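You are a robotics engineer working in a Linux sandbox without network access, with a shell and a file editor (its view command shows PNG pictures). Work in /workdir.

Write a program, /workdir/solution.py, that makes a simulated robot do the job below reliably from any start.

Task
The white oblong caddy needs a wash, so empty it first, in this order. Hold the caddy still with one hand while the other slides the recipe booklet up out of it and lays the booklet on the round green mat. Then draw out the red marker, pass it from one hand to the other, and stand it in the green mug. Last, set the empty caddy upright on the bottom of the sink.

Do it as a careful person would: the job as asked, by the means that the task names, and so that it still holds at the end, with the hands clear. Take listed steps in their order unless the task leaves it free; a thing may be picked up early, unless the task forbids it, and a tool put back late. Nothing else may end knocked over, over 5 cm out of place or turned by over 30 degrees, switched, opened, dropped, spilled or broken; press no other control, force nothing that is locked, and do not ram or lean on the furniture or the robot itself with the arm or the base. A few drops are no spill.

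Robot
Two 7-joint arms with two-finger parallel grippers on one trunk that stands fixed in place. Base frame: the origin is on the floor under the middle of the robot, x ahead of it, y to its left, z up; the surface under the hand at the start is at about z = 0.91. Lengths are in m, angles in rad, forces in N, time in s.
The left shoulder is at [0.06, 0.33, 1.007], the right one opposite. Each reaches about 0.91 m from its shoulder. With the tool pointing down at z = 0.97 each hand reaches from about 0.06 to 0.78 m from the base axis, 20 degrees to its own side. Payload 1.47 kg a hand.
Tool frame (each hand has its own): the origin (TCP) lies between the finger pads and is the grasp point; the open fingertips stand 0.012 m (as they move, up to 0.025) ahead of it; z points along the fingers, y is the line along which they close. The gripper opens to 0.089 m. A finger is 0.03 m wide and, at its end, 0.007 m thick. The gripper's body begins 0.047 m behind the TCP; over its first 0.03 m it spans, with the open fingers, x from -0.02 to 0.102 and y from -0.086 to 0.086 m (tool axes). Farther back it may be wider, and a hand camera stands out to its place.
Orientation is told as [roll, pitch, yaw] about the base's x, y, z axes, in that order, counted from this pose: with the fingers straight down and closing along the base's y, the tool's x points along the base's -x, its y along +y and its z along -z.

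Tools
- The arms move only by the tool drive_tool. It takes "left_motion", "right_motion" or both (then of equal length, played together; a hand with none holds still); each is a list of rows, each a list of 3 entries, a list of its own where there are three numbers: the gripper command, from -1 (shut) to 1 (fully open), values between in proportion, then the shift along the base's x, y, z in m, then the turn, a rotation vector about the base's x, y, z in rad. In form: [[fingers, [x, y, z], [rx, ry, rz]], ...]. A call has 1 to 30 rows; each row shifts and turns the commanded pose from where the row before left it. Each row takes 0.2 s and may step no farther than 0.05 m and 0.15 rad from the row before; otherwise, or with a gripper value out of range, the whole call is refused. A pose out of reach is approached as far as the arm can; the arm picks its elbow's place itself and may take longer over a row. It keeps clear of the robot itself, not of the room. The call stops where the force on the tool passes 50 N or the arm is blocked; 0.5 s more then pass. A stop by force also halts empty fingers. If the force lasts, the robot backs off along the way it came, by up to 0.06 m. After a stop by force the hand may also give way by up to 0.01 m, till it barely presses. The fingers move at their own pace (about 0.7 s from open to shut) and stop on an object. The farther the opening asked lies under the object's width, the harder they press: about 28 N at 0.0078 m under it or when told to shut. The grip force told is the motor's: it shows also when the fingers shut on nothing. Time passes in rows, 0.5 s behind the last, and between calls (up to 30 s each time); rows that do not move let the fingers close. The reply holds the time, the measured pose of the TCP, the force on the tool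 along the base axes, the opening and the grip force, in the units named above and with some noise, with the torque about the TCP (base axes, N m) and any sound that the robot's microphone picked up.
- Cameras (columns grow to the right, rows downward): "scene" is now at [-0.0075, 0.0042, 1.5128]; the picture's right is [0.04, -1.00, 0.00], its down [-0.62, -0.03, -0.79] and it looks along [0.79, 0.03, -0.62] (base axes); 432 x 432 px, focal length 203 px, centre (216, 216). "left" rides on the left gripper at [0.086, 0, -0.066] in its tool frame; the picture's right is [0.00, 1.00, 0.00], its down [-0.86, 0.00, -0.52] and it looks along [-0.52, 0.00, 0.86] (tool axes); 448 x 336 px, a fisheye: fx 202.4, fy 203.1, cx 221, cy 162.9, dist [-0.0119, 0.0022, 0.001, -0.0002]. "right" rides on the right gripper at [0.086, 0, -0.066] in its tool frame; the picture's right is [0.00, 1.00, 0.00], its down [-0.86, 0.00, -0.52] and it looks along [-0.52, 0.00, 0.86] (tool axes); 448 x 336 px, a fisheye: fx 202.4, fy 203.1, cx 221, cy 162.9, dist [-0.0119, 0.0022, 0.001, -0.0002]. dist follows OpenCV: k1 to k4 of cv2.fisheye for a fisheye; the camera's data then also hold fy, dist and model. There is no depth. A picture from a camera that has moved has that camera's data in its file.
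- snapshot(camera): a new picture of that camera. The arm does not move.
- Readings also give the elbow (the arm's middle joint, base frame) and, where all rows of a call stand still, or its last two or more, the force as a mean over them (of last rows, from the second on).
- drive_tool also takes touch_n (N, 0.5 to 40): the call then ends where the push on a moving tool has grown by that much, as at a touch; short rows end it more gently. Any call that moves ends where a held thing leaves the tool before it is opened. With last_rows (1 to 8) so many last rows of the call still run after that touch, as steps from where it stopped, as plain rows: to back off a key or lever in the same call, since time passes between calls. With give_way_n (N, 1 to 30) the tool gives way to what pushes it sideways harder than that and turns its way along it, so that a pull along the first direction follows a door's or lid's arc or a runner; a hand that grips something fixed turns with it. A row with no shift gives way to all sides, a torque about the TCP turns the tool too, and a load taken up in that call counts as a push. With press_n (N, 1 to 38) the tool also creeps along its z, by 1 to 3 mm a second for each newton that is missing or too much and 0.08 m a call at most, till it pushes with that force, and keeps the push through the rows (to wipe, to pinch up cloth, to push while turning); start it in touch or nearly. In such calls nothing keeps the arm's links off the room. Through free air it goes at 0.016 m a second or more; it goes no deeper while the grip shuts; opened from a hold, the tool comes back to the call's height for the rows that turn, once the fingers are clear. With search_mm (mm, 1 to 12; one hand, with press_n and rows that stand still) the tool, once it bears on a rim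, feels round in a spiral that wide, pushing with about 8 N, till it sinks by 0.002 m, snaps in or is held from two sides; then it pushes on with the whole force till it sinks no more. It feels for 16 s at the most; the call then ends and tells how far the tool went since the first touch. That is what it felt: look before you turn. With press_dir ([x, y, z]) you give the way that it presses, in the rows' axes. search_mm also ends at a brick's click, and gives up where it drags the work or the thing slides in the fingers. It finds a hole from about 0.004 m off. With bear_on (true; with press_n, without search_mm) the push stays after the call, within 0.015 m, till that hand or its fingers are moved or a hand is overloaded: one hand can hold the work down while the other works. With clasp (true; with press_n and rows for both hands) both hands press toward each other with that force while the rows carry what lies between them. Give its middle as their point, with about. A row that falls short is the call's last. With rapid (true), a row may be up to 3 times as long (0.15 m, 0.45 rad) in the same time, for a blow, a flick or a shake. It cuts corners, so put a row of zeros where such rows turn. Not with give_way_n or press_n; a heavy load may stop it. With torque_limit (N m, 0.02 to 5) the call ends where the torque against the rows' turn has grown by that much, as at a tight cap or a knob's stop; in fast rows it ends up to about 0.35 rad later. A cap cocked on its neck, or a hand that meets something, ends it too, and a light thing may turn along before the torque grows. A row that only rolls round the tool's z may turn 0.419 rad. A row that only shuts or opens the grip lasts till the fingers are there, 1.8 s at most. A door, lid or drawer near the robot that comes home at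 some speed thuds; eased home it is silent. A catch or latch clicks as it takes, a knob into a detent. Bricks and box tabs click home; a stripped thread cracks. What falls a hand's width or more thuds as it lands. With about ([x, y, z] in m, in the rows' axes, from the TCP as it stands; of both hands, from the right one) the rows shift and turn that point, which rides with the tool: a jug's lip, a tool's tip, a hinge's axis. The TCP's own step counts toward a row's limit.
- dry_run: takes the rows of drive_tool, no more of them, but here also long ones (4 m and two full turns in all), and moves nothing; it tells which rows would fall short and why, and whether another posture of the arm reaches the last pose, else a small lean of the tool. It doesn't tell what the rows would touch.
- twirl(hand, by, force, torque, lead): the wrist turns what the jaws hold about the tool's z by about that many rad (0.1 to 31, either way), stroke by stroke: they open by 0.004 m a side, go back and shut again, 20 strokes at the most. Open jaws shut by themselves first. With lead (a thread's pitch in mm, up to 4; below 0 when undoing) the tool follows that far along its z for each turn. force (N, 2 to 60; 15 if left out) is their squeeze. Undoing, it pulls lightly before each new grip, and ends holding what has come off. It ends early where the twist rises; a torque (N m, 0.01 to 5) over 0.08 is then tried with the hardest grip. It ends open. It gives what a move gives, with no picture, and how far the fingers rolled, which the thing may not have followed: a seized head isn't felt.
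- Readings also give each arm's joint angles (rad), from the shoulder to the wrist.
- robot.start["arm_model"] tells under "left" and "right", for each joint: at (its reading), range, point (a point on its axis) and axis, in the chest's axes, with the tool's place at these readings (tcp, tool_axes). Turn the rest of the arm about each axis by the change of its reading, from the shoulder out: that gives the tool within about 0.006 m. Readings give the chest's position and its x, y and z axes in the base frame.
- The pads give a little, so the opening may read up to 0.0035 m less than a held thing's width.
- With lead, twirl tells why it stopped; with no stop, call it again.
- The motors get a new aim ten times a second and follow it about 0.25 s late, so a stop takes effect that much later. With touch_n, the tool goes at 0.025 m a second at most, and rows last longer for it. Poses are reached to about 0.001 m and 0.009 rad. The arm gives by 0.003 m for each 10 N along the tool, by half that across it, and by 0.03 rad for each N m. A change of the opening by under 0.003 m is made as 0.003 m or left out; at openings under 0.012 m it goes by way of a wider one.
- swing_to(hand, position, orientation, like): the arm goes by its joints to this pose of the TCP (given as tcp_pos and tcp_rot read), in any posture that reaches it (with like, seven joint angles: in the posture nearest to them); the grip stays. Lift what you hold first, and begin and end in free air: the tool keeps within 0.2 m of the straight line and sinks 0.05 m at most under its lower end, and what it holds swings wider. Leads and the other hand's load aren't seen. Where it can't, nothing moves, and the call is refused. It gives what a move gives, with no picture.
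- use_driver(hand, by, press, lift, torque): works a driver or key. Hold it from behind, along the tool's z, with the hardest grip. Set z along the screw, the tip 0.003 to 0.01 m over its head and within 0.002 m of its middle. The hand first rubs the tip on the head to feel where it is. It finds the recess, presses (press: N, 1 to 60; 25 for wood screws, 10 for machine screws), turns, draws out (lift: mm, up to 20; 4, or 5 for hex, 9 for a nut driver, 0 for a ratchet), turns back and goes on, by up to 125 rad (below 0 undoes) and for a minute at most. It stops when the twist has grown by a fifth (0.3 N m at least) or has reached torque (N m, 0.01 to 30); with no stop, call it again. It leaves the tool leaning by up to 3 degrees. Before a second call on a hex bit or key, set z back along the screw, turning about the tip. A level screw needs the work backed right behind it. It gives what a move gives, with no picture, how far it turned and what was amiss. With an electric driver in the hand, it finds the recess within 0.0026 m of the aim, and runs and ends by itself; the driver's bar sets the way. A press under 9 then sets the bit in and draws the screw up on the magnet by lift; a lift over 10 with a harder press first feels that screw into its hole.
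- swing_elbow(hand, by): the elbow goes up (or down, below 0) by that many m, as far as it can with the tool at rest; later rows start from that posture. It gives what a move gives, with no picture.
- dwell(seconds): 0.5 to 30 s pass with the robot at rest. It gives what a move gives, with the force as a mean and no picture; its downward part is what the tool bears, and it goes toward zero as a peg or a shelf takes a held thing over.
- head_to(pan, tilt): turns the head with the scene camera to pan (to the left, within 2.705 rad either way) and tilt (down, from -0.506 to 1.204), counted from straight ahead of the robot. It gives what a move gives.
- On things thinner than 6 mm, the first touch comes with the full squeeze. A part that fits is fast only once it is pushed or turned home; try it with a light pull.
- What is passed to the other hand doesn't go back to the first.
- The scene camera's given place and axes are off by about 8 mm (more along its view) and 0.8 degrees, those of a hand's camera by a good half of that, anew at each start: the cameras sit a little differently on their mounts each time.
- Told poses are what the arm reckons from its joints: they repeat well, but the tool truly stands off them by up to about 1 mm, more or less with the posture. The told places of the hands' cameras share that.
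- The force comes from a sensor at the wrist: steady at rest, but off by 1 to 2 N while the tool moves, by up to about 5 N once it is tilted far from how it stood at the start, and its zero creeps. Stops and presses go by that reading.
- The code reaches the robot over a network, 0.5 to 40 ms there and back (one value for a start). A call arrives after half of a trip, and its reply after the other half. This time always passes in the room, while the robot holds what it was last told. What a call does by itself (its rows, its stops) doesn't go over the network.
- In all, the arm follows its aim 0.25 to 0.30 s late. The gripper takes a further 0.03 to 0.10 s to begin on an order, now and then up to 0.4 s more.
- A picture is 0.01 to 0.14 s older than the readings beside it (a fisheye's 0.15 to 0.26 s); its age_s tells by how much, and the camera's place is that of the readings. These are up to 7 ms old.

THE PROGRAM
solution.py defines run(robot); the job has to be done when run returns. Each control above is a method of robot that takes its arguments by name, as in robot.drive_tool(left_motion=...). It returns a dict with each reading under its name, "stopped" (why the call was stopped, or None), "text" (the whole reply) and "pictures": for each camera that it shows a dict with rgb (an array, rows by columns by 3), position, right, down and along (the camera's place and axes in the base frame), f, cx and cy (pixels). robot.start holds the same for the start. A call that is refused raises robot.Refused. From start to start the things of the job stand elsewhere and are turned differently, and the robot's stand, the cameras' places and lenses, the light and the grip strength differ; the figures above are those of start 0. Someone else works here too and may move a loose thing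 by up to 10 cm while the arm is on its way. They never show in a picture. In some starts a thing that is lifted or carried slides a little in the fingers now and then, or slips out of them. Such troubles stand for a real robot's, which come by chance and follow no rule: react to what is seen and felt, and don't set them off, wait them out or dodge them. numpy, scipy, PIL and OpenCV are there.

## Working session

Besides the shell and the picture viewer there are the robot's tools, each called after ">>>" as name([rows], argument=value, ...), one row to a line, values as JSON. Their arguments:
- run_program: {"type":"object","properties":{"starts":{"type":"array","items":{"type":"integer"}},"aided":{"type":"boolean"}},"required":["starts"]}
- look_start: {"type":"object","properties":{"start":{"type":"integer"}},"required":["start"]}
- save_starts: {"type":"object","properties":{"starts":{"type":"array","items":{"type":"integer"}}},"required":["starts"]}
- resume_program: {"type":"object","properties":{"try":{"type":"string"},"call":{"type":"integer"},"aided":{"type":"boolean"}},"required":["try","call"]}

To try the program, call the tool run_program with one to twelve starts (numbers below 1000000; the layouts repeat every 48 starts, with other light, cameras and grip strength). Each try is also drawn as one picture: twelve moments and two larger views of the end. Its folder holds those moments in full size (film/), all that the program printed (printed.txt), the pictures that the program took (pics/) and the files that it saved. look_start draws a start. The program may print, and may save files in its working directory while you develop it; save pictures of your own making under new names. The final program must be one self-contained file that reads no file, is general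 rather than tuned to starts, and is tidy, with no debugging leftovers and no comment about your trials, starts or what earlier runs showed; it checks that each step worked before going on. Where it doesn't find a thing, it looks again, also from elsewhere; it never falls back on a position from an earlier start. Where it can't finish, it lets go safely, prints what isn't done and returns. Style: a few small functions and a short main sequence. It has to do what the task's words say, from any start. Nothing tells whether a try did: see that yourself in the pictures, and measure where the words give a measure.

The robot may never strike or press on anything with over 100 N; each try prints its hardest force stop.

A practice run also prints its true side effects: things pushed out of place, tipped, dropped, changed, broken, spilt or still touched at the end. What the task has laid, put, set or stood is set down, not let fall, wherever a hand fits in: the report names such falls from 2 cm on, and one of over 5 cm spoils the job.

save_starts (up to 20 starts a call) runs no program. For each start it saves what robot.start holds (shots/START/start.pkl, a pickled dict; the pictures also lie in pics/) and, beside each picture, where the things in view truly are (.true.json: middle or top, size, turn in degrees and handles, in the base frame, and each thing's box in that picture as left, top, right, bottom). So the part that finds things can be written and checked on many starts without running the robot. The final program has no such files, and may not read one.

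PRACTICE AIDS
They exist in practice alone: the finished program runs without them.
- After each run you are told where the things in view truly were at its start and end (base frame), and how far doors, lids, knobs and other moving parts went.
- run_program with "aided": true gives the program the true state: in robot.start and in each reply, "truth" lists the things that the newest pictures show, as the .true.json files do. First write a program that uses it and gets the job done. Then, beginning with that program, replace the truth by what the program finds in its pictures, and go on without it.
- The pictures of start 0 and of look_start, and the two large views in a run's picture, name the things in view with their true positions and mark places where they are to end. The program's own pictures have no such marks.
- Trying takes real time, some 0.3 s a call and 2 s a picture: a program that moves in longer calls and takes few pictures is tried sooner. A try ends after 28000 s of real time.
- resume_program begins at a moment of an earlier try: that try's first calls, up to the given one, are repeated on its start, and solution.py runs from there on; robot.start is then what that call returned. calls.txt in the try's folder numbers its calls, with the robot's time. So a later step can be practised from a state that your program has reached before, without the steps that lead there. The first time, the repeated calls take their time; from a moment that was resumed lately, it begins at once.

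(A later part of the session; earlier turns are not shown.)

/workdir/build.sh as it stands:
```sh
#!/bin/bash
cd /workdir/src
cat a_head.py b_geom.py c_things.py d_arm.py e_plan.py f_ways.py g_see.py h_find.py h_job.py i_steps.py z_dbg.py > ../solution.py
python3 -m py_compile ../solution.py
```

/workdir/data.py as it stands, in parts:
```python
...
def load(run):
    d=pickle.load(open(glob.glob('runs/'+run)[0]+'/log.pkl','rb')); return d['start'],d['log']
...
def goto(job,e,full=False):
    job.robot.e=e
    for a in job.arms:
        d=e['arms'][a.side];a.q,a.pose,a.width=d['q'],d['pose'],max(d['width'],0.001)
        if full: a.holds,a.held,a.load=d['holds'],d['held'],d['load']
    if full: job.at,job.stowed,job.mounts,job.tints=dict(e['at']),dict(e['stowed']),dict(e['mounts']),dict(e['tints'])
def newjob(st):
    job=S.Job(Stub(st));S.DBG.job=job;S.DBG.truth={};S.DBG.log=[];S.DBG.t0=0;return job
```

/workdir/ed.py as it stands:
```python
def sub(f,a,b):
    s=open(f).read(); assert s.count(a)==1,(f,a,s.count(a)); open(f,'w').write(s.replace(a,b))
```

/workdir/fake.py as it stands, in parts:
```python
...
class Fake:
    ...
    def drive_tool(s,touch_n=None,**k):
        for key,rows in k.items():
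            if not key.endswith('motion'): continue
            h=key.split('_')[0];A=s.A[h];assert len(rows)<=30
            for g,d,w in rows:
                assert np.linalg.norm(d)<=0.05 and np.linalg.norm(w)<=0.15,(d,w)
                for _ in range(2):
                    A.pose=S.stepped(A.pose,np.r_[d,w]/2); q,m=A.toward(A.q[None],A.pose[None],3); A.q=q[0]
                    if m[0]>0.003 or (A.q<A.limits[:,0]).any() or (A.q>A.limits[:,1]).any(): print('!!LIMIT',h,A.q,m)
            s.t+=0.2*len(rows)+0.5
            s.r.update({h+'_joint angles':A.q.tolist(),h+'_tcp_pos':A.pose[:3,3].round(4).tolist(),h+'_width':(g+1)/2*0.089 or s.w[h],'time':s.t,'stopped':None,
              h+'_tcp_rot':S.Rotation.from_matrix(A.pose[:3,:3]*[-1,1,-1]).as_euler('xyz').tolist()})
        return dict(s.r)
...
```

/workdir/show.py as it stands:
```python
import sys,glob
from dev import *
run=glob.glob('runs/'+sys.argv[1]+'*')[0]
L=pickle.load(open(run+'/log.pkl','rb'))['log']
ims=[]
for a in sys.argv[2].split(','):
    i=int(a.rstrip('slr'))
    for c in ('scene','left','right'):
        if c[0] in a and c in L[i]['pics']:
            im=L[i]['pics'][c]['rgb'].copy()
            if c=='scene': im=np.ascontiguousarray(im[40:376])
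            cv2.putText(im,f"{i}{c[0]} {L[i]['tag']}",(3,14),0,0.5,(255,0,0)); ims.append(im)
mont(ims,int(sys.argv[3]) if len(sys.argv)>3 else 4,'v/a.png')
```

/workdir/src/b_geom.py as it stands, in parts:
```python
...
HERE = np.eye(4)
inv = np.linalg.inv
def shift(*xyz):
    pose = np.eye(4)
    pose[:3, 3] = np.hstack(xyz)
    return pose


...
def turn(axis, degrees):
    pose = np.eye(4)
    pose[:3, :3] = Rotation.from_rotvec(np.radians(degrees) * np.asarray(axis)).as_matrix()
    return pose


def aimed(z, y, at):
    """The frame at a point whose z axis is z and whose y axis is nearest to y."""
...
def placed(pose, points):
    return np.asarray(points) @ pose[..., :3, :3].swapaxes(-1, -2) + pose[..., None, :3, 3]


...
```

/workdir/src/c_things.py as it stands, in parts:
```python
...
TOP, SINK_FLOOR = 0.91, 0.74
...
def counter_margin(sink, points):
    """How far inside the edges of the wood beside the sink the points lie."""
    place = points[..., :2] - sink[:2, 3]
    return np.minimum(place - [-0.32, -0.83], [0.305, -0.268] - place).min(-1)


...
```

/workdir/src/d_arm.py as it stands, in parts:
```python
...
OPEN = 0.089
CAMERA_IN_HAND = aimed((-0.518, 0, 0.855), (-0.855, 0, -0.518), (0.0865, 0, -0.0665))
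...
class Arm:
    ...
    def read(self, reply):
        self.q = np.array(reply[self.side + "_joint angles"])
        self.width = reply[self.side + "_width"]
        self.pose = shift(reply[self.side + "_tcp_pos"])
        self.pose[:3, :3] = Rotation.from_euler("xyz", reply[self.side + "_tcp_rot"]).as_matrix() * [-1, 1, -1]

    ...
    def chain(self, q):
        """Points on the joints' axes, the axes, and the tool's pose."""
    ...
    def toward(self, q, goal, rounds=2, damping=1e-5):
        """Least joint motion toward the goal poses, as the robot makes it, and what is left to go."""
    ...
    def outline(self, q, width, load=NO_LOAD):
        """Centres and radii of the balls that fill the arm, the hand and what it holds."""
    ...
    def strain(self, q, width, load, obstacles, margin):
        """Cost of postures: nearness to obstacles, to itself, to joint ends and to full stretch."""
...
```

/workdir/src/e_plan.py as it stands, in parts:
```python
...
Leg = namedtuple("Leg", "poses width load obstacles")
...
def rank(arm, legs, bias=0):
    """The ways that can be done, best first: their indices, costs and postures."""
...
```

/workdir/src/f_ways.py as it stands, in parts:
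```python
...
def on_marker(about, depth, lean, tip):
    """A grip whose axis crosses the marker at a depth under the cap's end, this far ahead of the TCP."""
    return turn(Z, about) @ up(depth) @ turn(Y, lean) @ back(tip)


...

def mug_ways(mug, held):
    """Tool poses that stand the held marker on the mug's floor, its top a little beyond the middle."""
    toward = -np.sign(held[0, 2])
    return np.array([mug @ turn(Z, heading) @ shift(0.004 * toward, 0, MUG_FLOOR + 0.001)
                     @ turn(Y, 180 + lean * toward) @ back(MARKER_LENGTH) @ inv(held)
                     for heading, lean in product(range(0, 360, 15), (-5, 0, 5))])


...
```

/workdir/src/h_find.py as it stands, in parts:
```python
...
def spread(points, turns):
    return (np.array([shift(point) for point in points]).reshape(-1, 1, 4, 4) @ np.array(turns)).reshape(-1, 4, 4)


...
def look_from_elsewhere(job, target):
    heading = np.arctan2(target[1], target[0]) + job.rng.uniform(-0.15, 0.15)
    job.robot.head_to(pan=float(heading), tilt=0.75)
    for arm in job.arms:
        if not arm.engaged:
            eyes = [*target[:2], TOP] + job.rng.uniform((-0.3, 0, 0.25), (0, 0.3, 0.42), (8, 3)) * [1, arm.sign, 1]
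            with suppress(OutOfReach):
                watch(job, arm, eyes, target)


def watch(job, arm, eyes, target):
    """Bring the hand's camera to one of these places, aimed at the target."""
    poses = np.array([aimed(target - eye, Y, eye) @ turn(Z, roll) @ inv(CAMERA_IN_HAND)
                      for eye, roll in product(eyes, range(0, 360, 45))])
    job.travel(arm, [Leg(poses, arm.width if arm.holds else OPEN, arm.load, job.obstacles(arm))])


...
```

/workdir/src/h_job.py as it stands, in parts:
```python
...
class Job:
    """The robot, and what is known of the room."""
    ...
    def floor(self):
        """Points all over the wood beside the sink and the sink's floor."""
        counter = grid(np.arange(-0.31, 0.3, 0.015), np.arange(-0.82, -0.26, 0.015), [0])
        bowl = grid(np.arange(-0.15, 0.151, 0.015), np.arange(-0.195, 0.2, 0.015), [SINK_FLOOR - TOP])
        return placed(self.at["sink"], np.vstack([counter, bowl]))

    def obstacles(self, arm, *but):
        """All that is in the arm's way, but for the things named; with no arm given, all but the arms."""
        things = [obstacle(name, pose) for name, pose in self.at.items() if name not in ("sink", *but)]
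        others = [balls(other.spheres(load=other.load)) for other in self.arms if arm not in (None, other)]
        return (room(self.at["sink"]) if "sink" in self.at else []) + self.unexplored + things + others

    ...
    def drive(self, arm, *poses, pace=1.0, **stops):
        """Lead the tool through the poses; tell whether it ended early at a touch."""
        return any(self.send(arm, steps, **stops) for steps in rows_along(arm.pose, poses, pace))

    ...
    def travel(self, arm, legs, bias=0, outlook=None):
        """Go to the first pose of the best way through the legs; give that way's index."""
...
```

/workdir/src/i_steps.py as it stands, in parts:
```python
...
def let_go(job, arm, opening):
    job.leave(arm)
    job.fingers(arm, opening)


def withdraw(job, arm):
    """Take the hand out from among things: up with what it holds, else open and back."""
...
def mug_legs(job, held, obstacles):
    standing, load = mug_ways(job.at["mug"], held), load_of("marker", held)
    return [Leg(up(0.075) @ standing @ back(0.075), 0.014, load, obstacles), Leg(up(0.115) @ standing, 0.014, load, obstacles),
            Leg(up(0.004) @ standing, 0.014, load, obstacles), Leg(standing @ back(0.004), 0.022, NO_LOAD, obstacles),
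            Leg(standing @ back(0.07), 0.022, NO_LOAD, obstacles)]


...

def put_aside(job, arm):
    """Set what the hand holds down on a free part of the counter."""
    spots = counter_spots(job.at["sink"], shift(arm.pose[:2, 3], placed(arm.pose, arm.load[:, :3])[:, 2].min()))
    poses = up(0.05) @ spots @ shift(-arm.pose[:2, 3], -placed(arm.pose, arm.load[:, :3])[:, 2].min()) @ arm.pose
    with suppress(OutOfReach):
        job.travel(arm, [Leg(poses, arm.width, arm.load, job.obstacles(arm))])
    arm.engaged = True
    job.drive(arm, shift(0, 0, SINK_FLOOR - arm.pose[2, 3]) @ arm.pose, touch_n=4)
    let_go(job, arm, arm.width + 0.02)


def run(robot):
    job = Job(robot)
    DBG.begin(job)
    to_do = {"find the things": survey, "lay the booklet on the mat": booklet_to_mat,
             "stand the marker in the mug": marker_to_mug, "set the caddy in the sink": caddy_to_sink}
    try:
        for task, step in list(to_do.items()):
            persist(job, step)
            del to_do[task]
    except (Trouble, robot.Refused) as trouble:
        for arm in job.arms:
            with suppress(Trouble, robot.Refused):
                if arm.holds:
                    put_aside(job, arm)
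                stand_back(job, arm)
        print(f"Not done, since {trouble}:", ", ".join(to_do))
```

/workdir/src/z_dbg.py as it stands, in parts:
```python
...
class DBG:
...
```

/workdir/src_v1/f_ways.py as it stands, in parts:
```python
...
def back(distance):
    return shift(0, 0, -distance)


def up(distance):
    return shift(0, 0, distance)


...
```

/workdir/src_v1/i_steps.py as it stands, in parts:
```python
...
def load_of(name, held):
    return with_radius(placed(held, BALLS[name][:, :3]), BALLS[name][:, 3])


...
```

```bash
cd /workdir && python3 summ.py 011; cut -c1-190 runs/011_start17/dbg.txt | sed -n '55,200p'
```

```text
011_start0 plans r16 r10 l15 r13 | -4 off12 3 red2.8 0
     L1 TROUBLE the left arm finds no free way  <8.9 r n=11  p=[0.3617, -0.2473, 1.2883] w=0.0888 F=[-0.5, -0.3, 0.2] q=[1.0, -0.7, -0.6, 1.7, 0.0, 1.7, -2.0]>
011_start4 plans r11 l18 r15 r9 | -4 off12 0 red3.0 0
011_start8 plans r11 l12 l17 r16 r10 | -4 off11 2 red3.0 0
     L6 TROUBLE the left arm finds no free way  <96.5 l n=19  p=[0.3402, 0.3048, 1.2693] w=0.0888 F=[0.1, -0.1, 0.2] q=[0.3, -0.9, -0.5, 2.2, 0.6, 1.5, -2.0]>
011_start12 plans r9 l12 l18 r16 r12 | -5 off25 2 red1.9 0
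     L3 TROUBLE the right arm finds no free way  <62.8 r n=11  p=[0.6894, -0.1226, 1.228] w=0.0061 F=[-0.2, 0.2, -0.7] q=[0.4, 0.4, 0.0, 0.9, -0.2, 1.3, 0.2]>
     L7 TROUBLE the left arm finds no free way  <125.8 l n=2  p=[0.3272, 0.1713, 1.2889] w=0.0888 F=[-0.2, -0.4, 0.4] q=[0.7, -0.6, 0.2, 1.8, -0.5, 1.7, 2.4]>
011_start14 plans r9 l15 r14 | -4 off17 0 red3.0 0
     L3 found booklet 0.14 106:0.44 145:0.35 111:0.45 [0.475 0.081 0.913] err [  67.  -21. -104.   68.]
011_start17 plans l12 r11 l20 r19 r14 r18 r18 r17 r18 r15 | -4 off11
     L1 TROUBLE the left arm finds no free way  <9.8 r n=10  p=[0.3618, -0.2476, 1.2884] w=0.0888 F=[-0.1, -0.1, 0.8] q=[1.0, -0.7, -0.6, 1.7, 0.1, 1.7, -2.1]>
     L10 found booklet 0.14 368:1.05 358:1.03 [ 0.746 -0.288  0.924] err [-11.  -2.   5.  -1.]
     L14 TROUBLE the right arm finds no free way  <266.2 r n=25  p=[0.8493, -0.3236, 1.1351] w=0.0149 F=[2.7, 1.1, -0.1] q=[0.6, 0.7, -0.9, 1.2, 0.9, 0.6, 2.7]>
     L15 TROUBLE the right arm finds no free way  <285.2 r n=24  p=[0.3309, -0.1809, 1.2834] w=0.0149 F=[1.8, 0.8, -0.6] q=[1.2, -0.5, -0.1, 1.8, -0.7, 1.9, 2.6]>
     L16 found marker 0 759:1.83 [ 0.311 -0.207  1.312] err [-15.  -7.  22.  11.]
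     L16 TROUBLE the right arm finds no free way  <300.4 r n=8  p=[0.3264, -0.2412, 1.2895] w=0.0149 F=[1.5, 0.6, -0.2] q=[1.2, -0.8, -0.1, 1.9, -0.8, 1.9, 2.5]>
     L17 found marker 0 782:1.73 [ 0.268 -0.228  1.276] err [-16.  -7.  22.  11.]
     L17 TROUBLE the right arm finds no free way  <316.5 r n=14  p=[0.3056, -0.2508, 1.2713] w=0.0149 F=[2.3, 1.3, -0.6] q=[1.3, -1.1, -0.0, 2.3, -1.0, 1.7, 1.9]>
     L18 found marker 0 783:1.81 [ 0.311 -0.207  1.313] err [-15.  -8.  22.  11.]
     L18 TROUBLE the right arm finds no free way  <331.5 r n=15  p=[0.3265, -0.24, 1.2902] w=0.0149 F=[2.0, 1.1, 0.0] q=[1.2, -0.7, -0.1, 1.9, -0.7, 1.8, 2.4]>
     L19 found marker 0 802:1.84 [ 0.274 -0.168  1.269] err [-15.  -6.  22.  11.]
     L19 381.9 r n=1  p=[0.3087, -0.1921, 0.74] w=0.0343 F=[2.4, 1.3, 0.0]   thud, thud
011_start20 plans r10 l22 r21 r16 | -7 off22 2 red2.4 0
     L11 MOVED white recipe caddy [0.5, -0.05, 0.957] -109.0 -> [0.508, 0.009, 0.957] -109.0
011_start23 plans r11 l12 l17 r15 r10 | 0 off14 1 red2.5 0
     L6 TROUBLE the left arm finds no free way  <99.7 l n=18  p=[0.3405, 0.3052, 1.269] w=0.0889 F=[-0.5, -0.1, 0.6] q=[0.3, -0.9, -0.5, 2.2, 0.6, 1.5, -1.9]>
011_start31 plans l12 r12 l20 r18 r14 | -6 off4 0 red2.5 0
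     L1 TROUBLE the left arm finds no free way  <10.1 r n=10  p=[0.3617, -0.2474, 1.288] w=0.0888 F=[0.0, 0.5, -0.1] q=[0.6, -0.6, -0.4, 1.7, 0.3, 1.7, -2.3]>
011_start39 plans r11 l14 l17 r15 r11 | -3 off29 -1 red2.0 31
     L6 TROUBLE the left arm finds no free way  <96.6 l n=20  p=[0.3615, 0.294, 1.2892] w=0.0885 F=[0.3, -0.6, -0.2] q=[0.7, -0.6, -0.7, 1.7, 0.4, 1.8, -2.5]>
011_start40 plans r12 l12 l20 r19 r14 | 1 off11 5 red2.9 7
     L3 found mug inf -25:0.12 [ 0.613 -0.032  0.91 ] err [-190.  -40.]
     L4 found mug inf -24:0.13 [0.814 0.028 0.91 ] err [11. 19.]
     L4 TROUBLE the mug is not to be seen  <51.2 r n=15  p=[0.3906, 0.0404, 1.2525] w=0.0889 F=[-0.2, 0.5, 0.9] q=[0.6, -0.3, 0.0, 1.7, 0.5, 1.2, -2.1]>
     L7 found sink 0.14 427:0.47 427:0.47 [0.59  0.375 0.91 ] err [-12.   0.]
     L8 found mug 0.28 -16:0.14 [ 0.613 -0.054  0.91 ] err [-190.  -63.]
     L10 found mug inf -17:0.14 [0.802 0.045 0.91 ] err [-1. 36.]
     L10 TROUBLE the mug is not to be seen  <109.3 r n=15  p=[0.3873, 0.0615, 1.2241] w=0.0889 F=[-0.3, 0.7, 0.6] q=[0.6, -0.3, 0.1, 1.8, 0.4, 1.0, -2.0]>
     L13 found sink 0.14 482:0.46 482:0.46 [0.592 0.374 0.91 ] err [-10.  -1.]
     L15 found mug inf 30:0.28 [0.811 0.022 0.91 ] err [ 8. 13.]
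     L21 TROUBLE the left arm finds no free way  <253.8 l n=23  p=[0.327, 0.1717, 1.289] w=0.0889 F=[0.0, -0.2, 0.5] q=[0.2, -0.7, 0.4, 1.8, -0.2, 1.6, 2.1]>
     L25 MOVED white recipe caddy [0.439, -0.051, 0.957] -87.0 -> [0.439, -0.056, 0.957] -86.0
011_start45 plans r10 l16 r15 r11 | -5 off7 0 red2.7 6
     L11 MOVED white recipe caddy [0.574, -0.079, 0.957] 128.0 -> [0.638, -0.108, 0.957] 128.0
   found booklet 0.14 156:0.67 40:0.27 157:0.67 [ 0.462 -0.075  1.018] err [-4. -4.  1. -2.]
   found marker 0.14 28:0.35 8:0.40 28:0.35 [0.456 0.019 1.032] err None
   # ways 136 136 0.3
   # plan left 49 0.5
  81.5 l n=12  p=[0.3114, 0.0697, 1.1969] w=0.0888 F=[0.5, 0.5, -0.2] q=[0.6, -0.8, 0.1, 2.3, 0.2, 1.1, -2.0]  
   # ways 109 109 0.4
   # plan right 35 0.5
  84.7 r n=7  p=[0.3678, -0.1032, 1.2078] w=0.0888 F=[0.0, -0.7, 1.1] q=[1.1, -0.7, -0.5, 2.2, 0.3, 1.1, -2.2]  
   look 5 bring_closer/regroup/locate
   found marker 0.28 197:0.96 179:1.06 197:0.95 [0.462 0.021 1.03 ] err None
   # ways 74 74 3.1
   # plan left 26 3.7
  97.4 l n=20  p=[0.4219, 0.0522, 1.024] w=0.0888 F=[1.0, 0.8, 0.0] q=[0.8, -0.5, -0.2, 2.6, 1.5, 0.3, -1.8]  
   look 6 booklet_to_mat/hold_caddy/grip_caddy_end
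   # check mat 248 0.92
   # check mug 111 0.53
   found caddy 0.14 770:0.41 771:0.41 [ 0.481 -0.05   0.91 ] err [ 0. -1.  0.  0.]
   # reach caddy 0.0027 [2.01267841]
 102.2 l n=2  p=[0.4243, 0.0523, 1.0247] w=0.0888 F=[0.2, 0.7, -0.2] q=[0.8, -0.5, -0.2, 2.6, 1.5, 0.3, -1.7]  
 105.3 l n=4 {'touch_n': 6} p=[0.4504, 0.0042, 0.99] w=0.0888 F=[0.5, 0.4, -0.1] q=[0.8, -0.2, -0.1, 2.5, 1.8, 0.3, -2.1]  
 107.0 l n=1  p=[0.4504, 0.0044, 0.9902] w=0.058 F=[-0.5, 1.6, 1.4] q=[0.8, -0.2, -0.1, 2.5, 1.8, 0.3, -2.1]  
   # ways 150 150 0.9
   # plan right 7 1.1
 112.7 r n=10  p=[0.4702, -0.1236, 1.1701] w=0.08 F=[-0.2, -0.4, 0.6] q=[1.0, -0.2, -0.6, 1.7, 0.2, 1.5, -1.7]  
   look 7 booklet_to_mat/pick
   # check mat 390 0.94
   # check mug 115 0.42
   # check caddy 3423 0.36
   found booklet 0.14 259:0.64 181:0.43 260:0.68 [ 0.464 -0.073  1.018] err [-2. -2.  1. -1.]
   # reach booklet 0.0018 [0.60999025]
 115.2 r n=2  p=[0.4684, -0.1217, 1.1708] w=0.08 F=[0.2, 0.2, 0.4] q=[1.0, -0.2, -0.6, 1.7, 0.2, 1.5, -1.7]  
 118.4 r n=4 {'touch_n': 6} p=[0.4694, -0.1034, 1.1076] w=0.08 F=[0.0, -0.3, 0.5] q=[1.0, -0.2, -0.5, 1.9, 0.2, 1.3, -1.7]  
 119.7 r n=1  p=[0.4696, -0.1032, 1.1079] w=0.006 F=[0.0, -0.1, 0.7] q=[1.0, -0.2, -0.5, 1.9, 0.2, 1.3, -1.7]  
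 122.7 r n=12  p=[0.4731, -0.1011, 1.229] w=0.006 F=[-0.4, 0.4, -0.6] q=[0.9, 0.1, -0.6, 1.2, 0.3, 1.8, -1.7]  
   # ways 17 17 8.2
   # plan right 19 10.6
 128.1 r n=16  p=[0.5584, -0.1658, 1.2285] w=0.006 F=[0.1, -0.6, 0.0] q=[0.8, 0.2, -0.8, 1.3, 0.8, 1.7, -0.8]  
 131.8 r n=16  p=[0.7265, -0.3279, 1.1152] w=0.006 F=[0.7, 0.1, -0.2] q=[0.3, 0.6, -0.9, 1.2, 1.2, 1.5, 0.0]  
   look 8 booklet_to_mat/lay_booklet
   # check mug 390 0.29
   # check caddy 2109 0.31
   found mat 0.14 538:0.93 538:0.93 [ 0.751 -0.298  0.91 ] err [1. 2.]
   # reach mat 0.0069 [7.57996514]
 134.1 r n=2  p=[0.731, -0.3217, 1.1157] w=0.006 F=[0.8, 0.2, 0.3] q=[0.3, 0.6, -0.9, 1.2, 1.2, 1.5, 0.0]  
 135.9 r n=4 {'touch_n': 5} p=[0.7309, -0.3225, 1.0842] w=0.006 F=[0.5, 0.2, 0.1] q=[0.4, 0.6, -0.9, 1.3, 1.2, 1.5, -0.0]  
 138.5 r n=16 {'touch_n': 3} p=[0.7305, -0.3223, 1.0613] w=0.006 F=[0.3, 0.1, 0.8] q=[0.4, 0.6, -0.9, 1.3, 1.3, 1.4, -0.1] STOP stopped in row 11 (right hand): the force on the tool changed 
   # short of floor -0.0039
   look 9 booklet_to_mat/lay_booklet/set_down
   # check mat 741 0.81
   # check mug 394 0.36
   # check caddy 2124 0.31
 140.1 r n=1  p=[0.7304, -0.3227, 1.0611] w=0.042 F=[0.8, 0.0, 0.5] q=[0.4, 0.6, -0.9, 1.3, 1.3, 1.4, -0.1]  
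 143.4 r n=14  p=[0.7079, -0.3608, 0.9565] w=0.042 F=[0.9, -0.3, 0.5] q=[0.4, 0.7, -0.9, 1.6, 1.3, 1.4, -0.3]  
 146.1 r n=11  p=[0.6879, -0.397, 0.9566] w=0.042 F=[1.0, 0.4, 0.8] q=[0.3, 0.6, -0.9, 1.6, 1.3, 1.4, -0.4]  
 147.5 r n=4  p=[0.6873, -0.3971, 1.0171] w=0.042 F=[0.9, -0.1, 0.8] q=[0.3, 0.6, -0.9, 1.5, 1.2, 1.5, -0.3]  
   # ways 80 80 0.8
   # plan right 28 1.0
 154.9 r n=28  p=[0.3407, -0.3146, 1.2687] w=0.0888 F=[1.0, 0.1, 0.8] q=[0.4, -1.0, -0.5, 2.2, 0.4, 1.4, -1.8]  
 155.8 l n=1  p=[0.4505, 0.0045, 0.9903] w=0.0828 F=[0.6, 0.6, -0.3] q=[0.8, -0.2, -0.1, 2.5, 1.8, 0.3, -2.1]  
 157.7 l n=7  p=[0.4206, 0.0567, 1.027] w=0.0828 F=[0.5, 0.4, -0.5] q=[0.8, -0.5, -0.1, 2.6, 1.4, 0.3, -1.7]  
   # ways 74 74 0.6
   # plan left 16 1.0
 162.3 l n=14  p=[0.3406, 0.2474, 1.2692] w=0.0888 F=[0.5, 0.3, -0.3] q=[0.4, -1.0, -0.4, 2.2, 0.5, 1.3, -1.7]  
   look 10 booklet_to_mat
   # check mat 347 0.38
   # check mug 206 0.61
   # check caddy 1297 0.33
   found booklet 0.14 368:1.05 358:1.03 [ 0.746 -0.288  0.924] err [-11.  -2.   5.  -1.]
   # booklet off [-0.005  0.01   0.014]
   # ways 47 47 2.8
   # plan left 3 3.1
 169.3 l n=17  p=[0.4675, 0.0151, 1.0875] w=0.0449 F=[-0.1, 0.1, 0.0] q=[0.4, 0.2, 0.4, 1.5, -0.1, 1.5, -0.3]  
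   look 11 marker_to_mug/pick_marker/pick
   # check mat 238 0.4
   # check mug 91 0.64
   # check caddy 2234 0.31
   found marker 0.14 420:1.20 413:1.18 417:1.21 [0.458 0.02  1.028] err [-2.  0. -2.  2.]
   # reach marker 0.0082 [2.6462172]
 172.1 l n=3  p=[0.4614, 0.0144, 1.0855] w=0.0449 F=[-0.1, 0.2, -0.2] q=[0.3, 0.2, 0.4, 1.5, -0.1, 1.5, -0.4]  
 174.8 l n=3 {'touch_n': 6} p=[0.4597, 0.0161, 1.0353] w=0.0449 F=[-0.3, -0.1, 0.1] q=[0.3, 0.2, 0.4, 1.7, -0.1, 1.4, -0.4]  
 175.9 l n=1  p=[0.4598, 0.0162, 1.0353] w=0.0149 F=[-0.3, 0.0, 0.0] q=[0.3, 0.2, 0.4, 1.7, -0.1, 1.4, -0.4]  
 178.8 l n=12  p=[0.428, 0.0767, 1.1461] w=0.0149 F=[-0.2, -0.1, -0.2] q=[0.3, -0.0, 0.3, 1.5, -0.0, 1.7, -0.5]  
   # ways 60 27 18.4
   # plan left 57 20.5
 196.4 l n=16  p=[0.4895, 0.0145, 1.1323] w=0.0149 F=[0.0, 0.2, -0.3] q=[0.3, 0.1, 0.3, 1.5, 0.3, 1.5, 0.7]  
 200.1 l n=16  p=[0.5769, -0.0417, 1.1143] w=0.0149 F=[0.0, 0.4, -0.2] q=[0.3, 0.3, 0.2, 1.4, 0.5, 1.2, 1.9]  
   # ways 10 10 18.1
   # plan right 63 18.7
 207.0 r n=22  p=[0.4617, -0.197, 1.2339] w=0.0396 F=[0.4, -0.3, 1.0] q=[0.2, -0.4, -0.2, 1.9, 0.8, 1.4, -0.2]  
 212.0 r n=22  p=[0.5767, -0.1138, 1.1057] w=0.0396 F=[0.5, -0.8, 1.7] q=[0.2, 0.1, -0.2, 1.8, 1.1, 1.4, 1.3]  
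   look 12 marker_to_mug/pass_marker
   # check mat 257 0.44
   # check mug 195 0.45
   # check caddy 2120 0.16
   found caddy 0.14 97:0.16 97:0.17 [ 0.482 -0.049  0.91 ] err [1. 0. 0. 2.]
   # reach marker 0.0005 [7.44580787]
 216.0 r n=2  p=[0.5765, -0.1136, 1.1066] w=0.0396 F=[0.5, -1.0, 1.6] q=[0.2, 0.1, -0.2, 1.8, 1.1, 1.4, 1.3]  
 219.1 r n=4 {'touch_n': 6} p=[0.577, -0.059, 1.072] w=0.0396 F=[0.4, -1.0, 1.4] q=[0.3, 0.2, -0.1, 1.8, 1.1, 1.2, 1.3]  
 220.2 r n=1  p=[0.5777, -0.0589, 1.072] w=0.0149 F=[-1.0, -0.9, 1.6] q=[0.3, 0.2, -0.1, 1.8, 1.1, 1.2, 1.3]  
 221.2 l n=1  p=[0.5768, -0.0421, 1.1141] w=0.04 F=[0.2, 0.3, -0.4] q=[0.3, 0.3, 0.2, 1.4, 0.5, 1.2, 1.9]  
 223.1 l n=7  p=[0.577, -0.0025, 1.1709] w=0.04 F=[-0.3, 0.0, -0.3] q=[0.3, 0.3, 0.2, 1.2, 0.5, 1.4, 1.9]  
   # ways 78 78 0.6
   # plan left 28 0.7
 227.7 l n=14  p=[0.3231, 0.2332, 1.2957] w=0.0888 F=[-0.3, 0.1, -0.3] q=[0.2, -0.8, 0.2, 1.9, -0.2, 1.5, 1.9]  
   # ways 7 7 11.8
   # plan right 69 14.1
 235.7 r n=29  p=[0.7179, -0.2106, 1.0336] w=0.0149 F=[0.4, 0.1, 0.2] q=[0.2, 0.4, -0.1, 1.5, 0.3, 0.9, -0.6]  
 242.1 r n=29  p=[0.8468, -0.3082, 1.134] w=0.0149 F=[2.4, 1.0, -0.3] q=[0.1, 0.6, -0.1, 1.2, -0.5, 0.5, -2.5]  
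   look 13 marker_to_mug/stand_marker
   # check mat 187 0.37
   # check caddy 675 0.35
   found mug 0.14 205:0.50 206:0.50 [ 0.915 -0.322  0.91 ] err [-1.  1.]
   # reach mug 0.0056 [inf]
   # ways 2 2 13.9
   # plan right 0 17.6
 255.1 r n=25  p=[0.8032, -0.1501, 1.0402] w=0.0149 F=[1.6, 1.0, -0.2] q=[0.5, 0.6, -0.3, 1.4, -0.1, 0.4, -0.7]  
 260.6 r n=25  p=[0.8196, -0.1962, 1.0718] w=0.0149 F=[1.7, 0.8, -0.2] q=[0.7, 0.7, -0.7, 1.3, 0.5, 0.5, 1.0]  
 266.2 r n=25  p=[0.8493, -0.3236, 1.1351] w=0.0149 F=[2.7, 1.1, -0.1] q=[0.6, 0.7, -0.9, 1.2, 0.9, 0.6, 2.7]  
   look 14 marker_to_mug/stand_marker
   # check mat 160 0.41
   # check caddy 675 0.35
   found mug 0.14 218:0.50 218:0.50 [ 0.917 -0.323  0.91 ] err [ 1. -0.]
   # reach mug 0.003 [inf]
   # ways 1 1 24.1
   # TROUBLE the right arm finds no free way
   # ways 82 82 0.1
   # plan left 28 0.2
 274.4 l n=2  p=[0.3225, 0.2321, 1.296] w=0.0888 F=[-0.8, 0.1, -0.3] q=[0.2, -0.8, 0.2, 1.9, -0.2, 1.5, 2.0]  
   # ways 79 79 0.9
   # plan right 16 8.3
 285.2 r n=24  p=[0.3309, -0.1809, 1.2834] w=0.0149 F=[1.8, 0.8, -0.6] q=[1.2, -0.5, -0.1, 1.8, -0.7, 1.9, 2.6]  
   look 15 regroup
   found marker 0 622:1.64 [ 0.329 -0.138  1.286] err [-4.  2.  6.  3.]
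   found caddy 0.14 184:0.31 184:0.31 [ 0.483 -0.048  0.91 ] err [2. 1. 0. 0.]
   found mat 0.14 103:0.43 103:0.43 [ 0.754 -0.299  0.91 ] err [4. 1.]
   found mug 0.14 104:0.50 104:0.50 [ 0.919 -0.323  0.91 ] err [3. 0.]
   found booklet 0.14 340:1.03 322:0.98 [ 0.765 -0.288  0.914] err [ 8. -2. -5. -0.]
   # ways 0 0 inf
   # TROUBLE the right arm finds no free way
   # ways 82 82 0.1
   # plan left 28 0.2
 293.1 l n=2  p=[0.3228, 0.2322, 1.2959] w=0.0888 F=[-0.8, 0.0, -0.4] q=[0.2, -0.8, 0.2, 1.9, -0.2, 1.5, 2.0]  
   # ways 87 87 0.2
   # plan right 24 17.5
 300.4 r n=8  p=[0.3264, -0.2412, 1.2895] w=0.0149 F=[1.5, 0.6, -0.2] q=[1.2, -0.8, -0.1, 1.9, -0.8, 1.9, 2.5]  
   look 16 regroup
```

```bash
cd /workdir && cat > r7.py <<'E'
from data import *
st,L=load('011_start17')
job=newjob(st);goto(job,L[14],True)
arm=job.right
print(arm.limits, job.at['sink'][:3,3], job.at['mug'][:3,3]); print(arm.held.round(3))
def why(arm,q,leg,margin=0.001):
    c,r=arm.outline(q[None],leg.width,leg.load);c=c[0];n=len(arm.RADII);pad=r+0.008*(np.arange(len(r))<n)
    g=[(o(c)-pad) for o in leg.obstacles]
    return [(i,int(x.argmin()),round(x.min()*1000)) for i,x in enumerate(g) if x.min()<0.01]
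legs=S.mug_legs(job,arm.held,job.obstacles(arm))
print(list(job.at))
for k,leg in enumerate(legs):
    w,c,p=S.rank(arm,[leg]);print('leg',k,len(set(w)),sorted(set(w.tolist())),c[:3].round(1))
    if len(w): print(p[0].round(2),why(arm,p[0,0],leg))
E
OMP_NUM_THREADS=1 python3 r7.py
```

```text
[[-3.0543  3.0543]
 [-2.0246  2.0595]
 [-3.0543  3.0543]
 [-0.0524  3.1591]
 [-3.0543  3.0543]
 [-1.6581  3.1067]
 [-3.0543  3.0543]] [0.6974 0.372  0.91  ] [ 0.9146 -0.3225  0.91  ]
[[ 0.529  0.     0.849 -0.037]
 [ 0.     1.     0.     0.   ]
 [-0.849 -0.     0.529 -0.012]
 [ 0.     0.     0.     1.   ]]
['sink', 'mat', 'mug', 'caddy', 'booklet']
leg 0 0 [] []
leg 1 0 [] []
leg 2 0 [] []
leg 3 0 [] []
leg 4 0 [] []
```

```bash
cd /workdir && python3 show.py 011_start17 13slr,14sr 3
```

```text
(no output)
```

View /workdir/v/a.png

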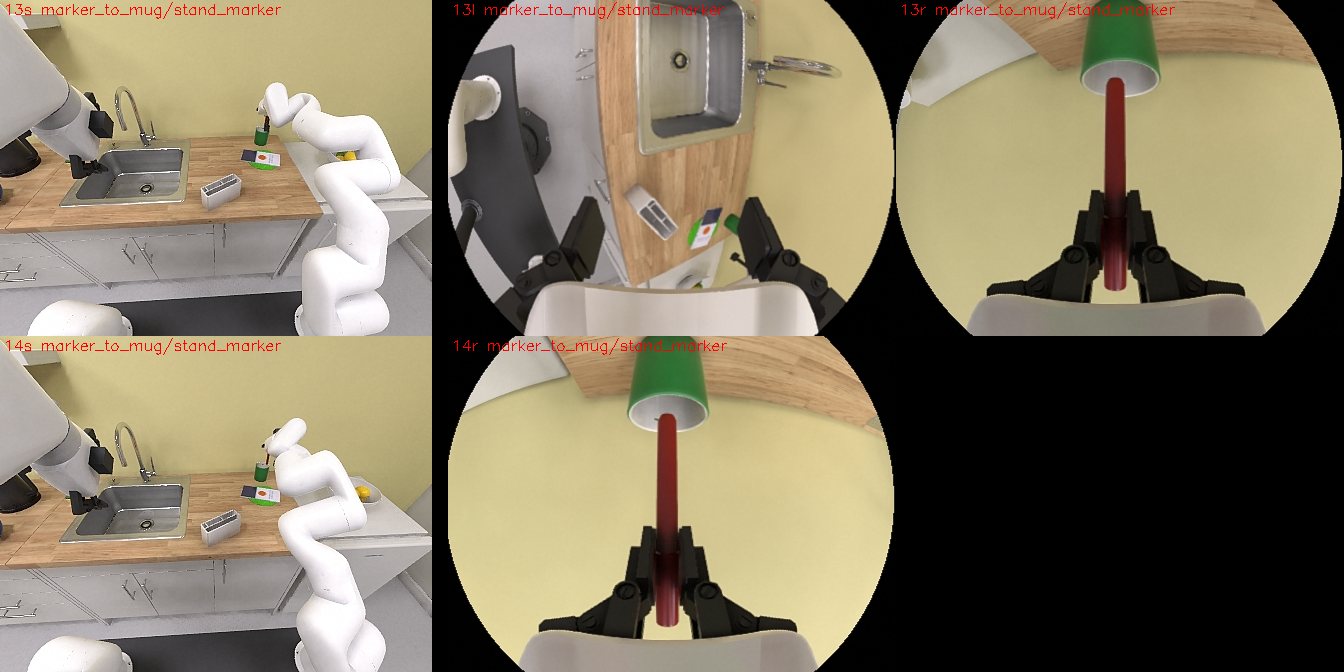

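```bash
cd /workdir && sed -i 's/if full: job.at,job.stowed/if full: job.unexplored=[]\n    if full: job.at,job.stowed/' data.py && OMP_NUM_THREADS=1 python3 r7.py | tail -11
```

```text
['sink', 'mat', 'mug', 'caddy', 'booklet']
leg 0 17 [0, 1, 2, 3, 4, 5, 6, 7, 8, 11, 65, 66, 67, 68, 69, 70, 71] [0.3 0.3 0.3]
[[ 0.4   0.59 -0.65  1.31  1.2   0.58  2.1 ]] []
leg 1 9 [0, 1, 2, 4, 5, 8, 68, 70, 71] [0.4 0.4 0.5]
[[-0.03  0.73  0.12  1.04 -0.89  0.41 -2.22]] []
leg 2 10 [0, 1, 3, 4, 6, 7, 66, 67, 69, 70] [2.2 2.3 2.4]
[[ 0.04  0.91 -0.01  0.96 -0.57  0.43 -2.43]] []
leg 3 5 [0, 3, 6, 66, 69] [2.5 2.6 2.7]
[[ 0.04  0.89 -0.02  1.   -0.58  0.42 -2.41]] [(6, 31, 6)]
leg 4 19 [0, 1, 2, 3, 4, 5, 6, 7, 8, 10, 11, 64, 65, 66, 67, 68, 69, 70, 71] [0.4 0.4 0.4]
[[ 0.02  0.58  0.02  1.41 -1.03  0.3  -1.98]] []
```

```bash
cd /workdir && cat >> r7.py <<'E'
print()
for k,leg in enumerate(legs):
    d=np.linalg.norm(S.placed(leg.poses,[[0,0,-0.247]])[:,0]-arm.points[1],axis=1)
    print(k,np.r_[d[:12],d[-9:]].round(3))
q0=L[13]['arms']['right']['q']
for way in (69,0,1,3):
  q=q0[None].copy()
  for k,leg in enumerate(legs):
    q,m=arm.toward(q,leg.poses[way][None],30,1e-4)
    print(way,k,q[0].round(2),m.round(4),why(arm,q[0],leg),arm.strain(q,leg.width,leg.load,leg.obstacles,0.001).round(1))
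# reach vs elbow
for e in (0.2,0.3,0.4,0.47,0.6,0.8,1.0):
    q=np.array([[0,0.5,0,e,0,1,0.]]);p=arm.chain(q)[0][0];print(e,np.linalg.norm(p[4]-p[1]).round(4),np.linalg.norm(p[5]-p[1]).round(4),np.linalg.norm(p[6]-p[1]).round(4))
print((arm.points-arm.points[1]).round(3),arm.axes.round(2),arm.tool[:3,3]-arm.points[1])
E
OMP_NUM_THREADS=1 python3 r7.py | tail -50
```

```text
leg 3 5 [0, 3, 6, 66, 69] [2.5 2.6 2.7]
[[ 0.04  0.89 -0.02  1.   -0.58  0.42 -2.41]] [(6, 31, 6)]
leg 4 19 [0, 1, 2, 3, 4, 5, 6, 7, 8, 10, 11, 64, 65, 66, 67, 68, 69, 70, 71] [0.4 0.4 0.4]
[[ 0.02  0.58  0.02  1.41 -1.03  0.3  -1.98]] []

0 [0.653 0.621 0.591 0.664 0.634 0.605 0.696 0.67  0.646 0.745 0.725 0.707 0.749 0.73  0.712 0.699 0.674 0.65  0.665 0.635 0.607]
1 [0.706 0.68  0.655 0.714 0.689 0.665 0.737 0.715 0.695 0.773 0.756 0.74  0.776 0.759 0.744 0.739 0.718 0.697 0.715 0.69  0.666]
2 [0.671 0.647 0.624 0.679 0.656 0.635 0.704 0.684 0.666 0.741 0.727 0.713 0.744 0.73  0.717 0.706 0.687 0.669 0.68  0.658 0.636]
3 [0.668 0.643 0.62  0.676 0.653 0.631 0.701 0.681 0.663 0.739 0.724 0.711 0.742 0.728 0.715 0.703 0.684 0.666 0.677 0.654 0.633]
4 [0.628 0.598 0.57  0.639 0.611 0.584 0.672 0.648 0.626 0.722 0.704 0.688 0.726 0.709 0.693 0.675 0.651 0.63  0.641 0.612 0.586]
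69 0 [ 0.1   0.58 -0.05  1.18 -0.49  0.54 -2.49] [0.] [] [0.3]
69 1 [ 0.06  1.04 -0.    0.42 -0.36  0.81 -2.69] [0.] [] [inf]
69 2 [ 0.04  0.91 -0.01  0.96 -0.57  0.43 -2.43] [0.] [] [2.2]
69 3 [ 0.04  0.89 -0.02  0.99 -0.58  0.42 -2.41] [0.] [(6, 31, 6)] [2.5]
69 4 [ 0.09  0.62 -0.06  1.32 -0.64  0.37 -2.32] [0.] [] [0.4]
0 0 [-0.16  0.55  0.23  1.28 -0.26  0.41 -2.97] [0.] [] [inf]
0 1 [-0.08  0.91  0.22  0.69 -0.26  0.63 -3.03] [0.] [] [inf]
0 2 [-0.1   0.89  0.17  1.05 -0.31  0.3  -2.95] [0.] [] [8.9]
0 3 [-0.1   0.87  0.17  1.08 -0.31  0.28 -2.94] [0.] [(6, 31, 6)] [7.9]
0 4 [-0.14  0.61  0.18  1.41 -0.32  0.22 -2.91] [0.] [] [2.7]
1 0 [-0.18  0.48  0.22  1.45 -0.33  0.21 -2.9 ] [0.] [] [2.2]
1 1 [-0.13  0.78  0.23  0.99 -0.32  0.39 -2.96] [0.] [] [inf]
1 2 [-0.1   0.83  0.13  1.2  -0.38  0.11 -2.85] [0.] [(6, 31, 5)] [4.7]
1 3 [-0.1   0.82  0.12  1.22 -0.38  0.1  -2.84] [0.] [(6, 19, 0)] [inf]
1 4 [-0.11  0.56  0.1   1.54 -0.4   0.03 -2.8 ] [0.] [] [0.9]
3 0 [-0.43  0.63  0.56  1.21 -0.06  0.48 -3.47] [0.] [] [inf]
3 1 [-0.17  1.02  0.47  0.52 -0.15  0.75 -3.45] [0.] [] [inf]
3 2 [-0.29  0.95  0.5   1.   -0.15  0.37 -3.46] [0.] [] [inf]
3 3 [-0.3   0.94  0.5   1.03 -0.15  0.35 -3.46] [0.] [(6, 31, 6)] [inf]
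3 4 [-0.46  0.7   0.59  1.36 -0.11  0.29 -3.48] [0.] [] [inf]
0.2 0.6457 0.6457 0.7578
0.3 0.6481 0.6481 0.7579
0.4 0.6489 0.6489 0.7562
0.47 0.6485 0.6485 0.754
0.6 0.6457 0.6457 0.7475
0.8 0.636 0.636 0.7316
1.0 0.6201 0.6201 0.7089
[[ 0.     0.     0.   ]
 [ 0.     0.     0.   ]
 [-0.058 -0.129  0.257]
 [-0.021 -0.1    0.28 ]
 [ 0.229  0.097  0.429]
 [ 0.229  0.097  0.429]
 [ 0.286  0.147  0.332]] [[ 0.    0.    1.  ]
 [-0.91  0.41  0.  ]
 [-0.2  -0.44  0.88]
 [-0.68  0.71  0.2 ]
 [ 0.73  0.64  0.22]
 [-0.66  0.75  0.  ]
 [-0.    0.   -1.  ]] [0.2856 0.1477 0.1825]
```

```bash
cd /workdir && cat > e1.py <<'E'
from ed import sub
sub('src/f_ways.py','''def mug_ways(mug, held):
    """Tool poses that stand the held marker on the mug's floor, its top a little beyond the middle."""''','''def mug_ways(mug, held, tilt=0):
    """Tool poses that stand the held marker on the mug's floor, tilted about its tail toward the hand."""''')
sub('src/f_ways.py','turn(Y, 180 + lean * toward)','turn(Y, 180 + (lean + tilt) * toward)')
sub('src/i_steps.py','''    standing, load = mug_ways(job.at["mug"], held), load_of("marker", held)
    return [Leg(up(0.075) @ standing @ back(0.075), 0.014, load, obstacles), Leg(up(0.115) @ standing, 0.014, load, obstacles),''','''    standing, tilted, load = mug_ways(job.at["mug"], held), mug_ways(job.at["mug"], held, 15), load_of("marker", held)
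    return [Leg(up(0.075) @ standing @ back(0.075), 0.014, load, obstacles), Leg(up(0.115) @ tilted, 0.014, load, obstacles),''')
E
python3 e1.py && ./build.sh && cat > r7.py <<'E'
from data import *
st,L=load('011_start17')
job=newjob(st);goto(job,L[14],True)
arm=job.right;m0=job.at['mug'].copy()
for dx in (-0.2,-0.1,0,0.02,0.04,0.06):
  job.at['mug']=S.shift(dx,0,0)@m0
  job.at['sink']=S.shift(max(dx,0),0,0)@L[14]['at']['sink']
  out=[]
  for lean in (-45,-58,-66,-74):
    for depth in np.arange(0.04,0.057,0.008):
      held=S.inv(S.on_marker(0,depth,lean,0.011))
      w,c,p=S.rank(arm,S.mug_legs(job,held,job.obstacles(None)))
      out.append(f"{lean}/{depth:.3f}:{len(set(w))},{c[:1].min(initial=99):.0f}")
  print(dx,*out)
print(arm.held)
E
OMP_NUM_THREADS=1 python3 r7.py
```

```text
-0.2 -45/0.040:0,99 -45/0.048:0,99 -45/0.056:0,99 -58/0.040:0,99 -58/0.048:0,99 -58/0.056:0,99 -66/0.040:0,99 -66/0.048:0,99 -66/0.056:0,99 -74/0.040:0,99 -74/0.048:0,99 -74/0.056:0,99
-0.1 -45/0.040:14,7 -45/0.048:14,8 -45/0.056:7,13 -58/0.040:16,7 -58/0.048:9,12 -58/0.056:0,99 -66/0.040:9,8 -66/0.048:0,99 -66/0.056:0,99 -74/0.040:9,14 -74/0.048:0,99 -74/0.056:0,99
0 -45/0.040:3,8 -45/0.048:3,16 -45/0.056:0,99 -58/0.040:10,6 -58/0.048:5,11 -58/0.056:0,99 -66/0.040:5,7 -66/0.048:0,99 -66/0.056:0,99 -74/0.040:5,12 -74/0.048:0,99 -74/0.056:0,99
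0.02 -45/0.040:0,99 -45/0.048:0,99 -45/0.056:0,99 -58/0.040:8,9 -58/0.048:3,14 -58/0.056:0,99 -66/0.040:5,8 -66/0.048:0,99 -66/0.056:0,99 -74/0.040:5,13 -74/0.048:0,99 -74/0.056:0,99
0.04 -45/0.040:0,99 -45/0.048:0,99 -45/0.056:0,99 -58/0.040:3,14 -58/0.048:0,99 -58/0.056:0,99 -66/0.040:1,13 -66/0.048:0,99 -66/0.056:0,99 -74/0.040:3,14 -74/0.048:0,99 -74/0.056:0,99
0.06 -45/0.040:0,99 -45/0.048:0,99 -45/0.056:0,99 -58/0.040:0,99 -58/0.048:0,99 -58/0.056:0,99 -66/0.040:0,99 -66/0.048:0,99 -66/0.056:0,99 -74/0.040:0,99 -74/0.048:0,99 -74/0.056:0,99
[[ 0.5286  0.      0.8488 -0.0375]
 [ 0.      1.      0.      0.    ]
 [-0.8488 -0.      0.5286 -0.0121]
 [ 0.      0.      0.      1.    ]]
```

```bash
cd /workdir && cat > e1.py <<'E'
from ed import sub
s=open('src/i_steps.py').read()
a=s.index('def put_aside');b=s.index('def run(robot)')
s=s[:a]+'''def put_aside(job, arm):
    """Set what the hand holds down on a free part of the counter, as flat as it will lie."""
    withdraw(job, arm)
    points = job.floor()[counter_margin(job.at["sink"], job.floor()) > 0.09][::23]
    tilts = [HERE] if arm.holds == "caddy" else [turn(axis, angle) for axis, angle in product((X, Y), range(0, 360, 45))]
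    poses = spread(points, [turn(Z, yaw) @ tilt @ inv(arm.held) for yaw, tilt in product(range(0, 360, 90), tilts)])
    heights = placed(poses, arm.load[:, :3])[..., 2]
    poses[:, 2, 3] += TOP + 0.015 - heights.min(1)
    legs = [Leg(up(lift) @ poses, arm.width, arm.load, job.obstacles(arm)) for lift in (0.05, 0)]
    way = job.travel(arm, legs, 100 * np.ptp(heights, axis=1))
    arm.engaged = True
    job.drive(arm, up(-0.03) @ poses[way], touch_n=3)
    let_go(job, arm, min(arm.width + 0.02, OPEN))


'''+s[b:]
open('src/i_steps.py','w').write(s)
sub('src/h_find.py','''                watch(job, arm, eyes, target)


def watch(job, arm, eyes, target):
    """Bring the hand's camera to one of these places, aimed at the target."""
    poses = np.array([aimed(target - eye, Y, eye) @ turn(Z, roll) @ inv(CAMERA_IN_HAND)
                      for eye, roll in product(eyes, range(0, 360, 45))])
    job.travel(arm, [Leg(poses, arm.width if arm.holds else OPEN, arm.load, job.obstacles(arm))])
''','''                watch(job, arm, eyes, target, -30 * np.linalg.norm(eyes - (arm.pose @ CAMERA_IN_HAND)[:3, 3], axis=1))


def watch(job, arm, eyes, target, bias=0):
    """Bring the hand's camera to one of these places, aimed at the target."""
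    poses = np.array([aimed(target - eye, Y, eye) @ turn(Z, roll) @ inv(CAMERA_IN_HAND)
                      for eye, roll in product(eyes, range(0, 360, 45))])
    legs = [Leg(poses, arm.width if arm.holds else OPEN, arm.load, job.obstacles(arm))]
    job.travel(arm, legs, np.repeat(np.broadcast_to(bias, len(eyes)), 8))
''')
sub('src/h_find.py','job.rng.uniform((-0.3, 0, 0.25), (0, 0.3, 0.42), (8, 3))','job.rng.uniform((-0.3, 0, 0.25), (0.05, 0.3, 0.42), (12, 3))')
E
python3 e1.py && ./build.sh && cat > r8.py <<'E'
from data import *
import fake
for run,i in (('011_start17',19),('011_start17',8),('011_start45',-2)):
    st,L=load(run)
    F=fake.Fake(int(run.split('start')[1]));job=S.Job(F);S.DBG.job=job
    e=L[i];print(e['tag']);goto(job,e,True)
    for a in job.arms:
        F.A[a.side].q=a.q;F.A[a.side].pose=a.pose;F.w[a.side]=a.width;a.opening=0 if a.holds else S.OPEN
        h=a.side;F.r.update({h+'_joint angles':a.q.tolist(),h+'_tcp_pos':a.pose[:3,3].tolist(),h+'_width':a.width,h+'_tcp_rot':S.Rotation.from_matrix(a.pose[:3,:3]*[-1,1,-1]).as_euler('xyz').tolist()})
    for a in job.arms:
        if a.holds:
            n=a.holds;t=time.time();S.put_aside(job,a);print(n,time.time()-t,job.at[n].round(2))
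E
OMP_NUM_THREADS=1 python3 r8.py | cut -c1-150
```

```text
regroup
   # ways 439 439 10.4
   # plan right 501 17.3
   5.1 r n=23  p=[0.5976, -0.1874, 1.0346] w=0.0149 F=[0.0, 0.0, 0.0] q=[1.7, -0.9, -1.5, 2.3, -0.3, 0.2, 1.4]  
   6.4 r n=4 {'touch_n': 3} p=[0.5976, -0.1873, 0.9546] w=0.0149 F=[0.0, 0.0, 0.0] q=[1.8, -1.0, -1.7, 2.4, -0.4, 0.0, 1.4]  
   7.1 r n=1  p=[0.5976, -0.1873, 0.9546] w=0.0349 F=[0.0, 0.0, 0.0] q=[1.8, -1.0, -1.7, 2.4, -0.4, 0.0, 1.4]  
marker 13.351925611495972 [[-0.   -0.71  0.71  0.57]
 [-1.    0.   -0.   -0.19]
 [-0.   -0.71 -0.71  0.98]
 [ 0.    0.    0.    1.  ]]
booklet_to_mat/lay_booklet
   # ways 432 432 15.3
   # plan right 1281 15.9
   1.9 r n=7  p=[0.7175, -0.2716, 1.1094] w=0.006 F=[0.0, 0.0, 0.0] q=[0.4, 0.6, -0.8, 1.2, 1.2, 1.6, -0.3]  
   3.2 r n=4 {'touch_n': 3} p=[0.7175, -0.2716, 1.0293] w=0.006 F=[0.0, 0.0, 0.0] q=[0.4, 0.6, -0.8, 1.4, 1.3, 1.5, -0.5]  
   3.9 r n=1  p=[0.7175, -0.2716, 1.0293] w=0.026000000000000002 F=[0.0, 0.0, 0.0] q=[0.4, 0.6, -0.8, 1.4, 1.3, 1.5, -0.5]  
booklet 12.09293246269226 [[ 1.   -0.   -0.    0.75]
 [ 0.    0.71 -0.71 -0.21]
 [ 0.    0.71  0.71  0.97]
 [ 0.    0.    0.    1.  ]]
caddy_to_sink/set_down
   # ways 38 38 10.2
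   # plan left 9 12.7
   4.7 l n=21  p=[0.4465, -0.03, 1.0421] w=0.058 F=[0.0, 0.0, 0.0] q=[0.2, -0.1, 0.4, 2.0, 0.6, 0.9, -1.3]  
   6.0 l n=4 {'touch_n': 3} p=[0.4464, -0.03, 0.9621] w=0.058 F=[0.0, 0.0, 0.0] q=[0.2, 0.0, 0.4, 2.2, 0.6, 0.7, -1.4]  
   6.7 l n=1  p=[0.4464, -0.03, 0.9621] w=0.078 F=[0.0, 0.0, 0.0] q=[0.2, 0.0, 0.4, 2.2, 0.6, 0.7, -1.4]  
caddy 0.7464971542358398 [[ 0.   -1.   -0.    0.45]
 [ 1.    0.    0.   -0.05]
 [-0.   -0.    1.    0.89]
 [ 0.    0.    0.    1.  ]]
```

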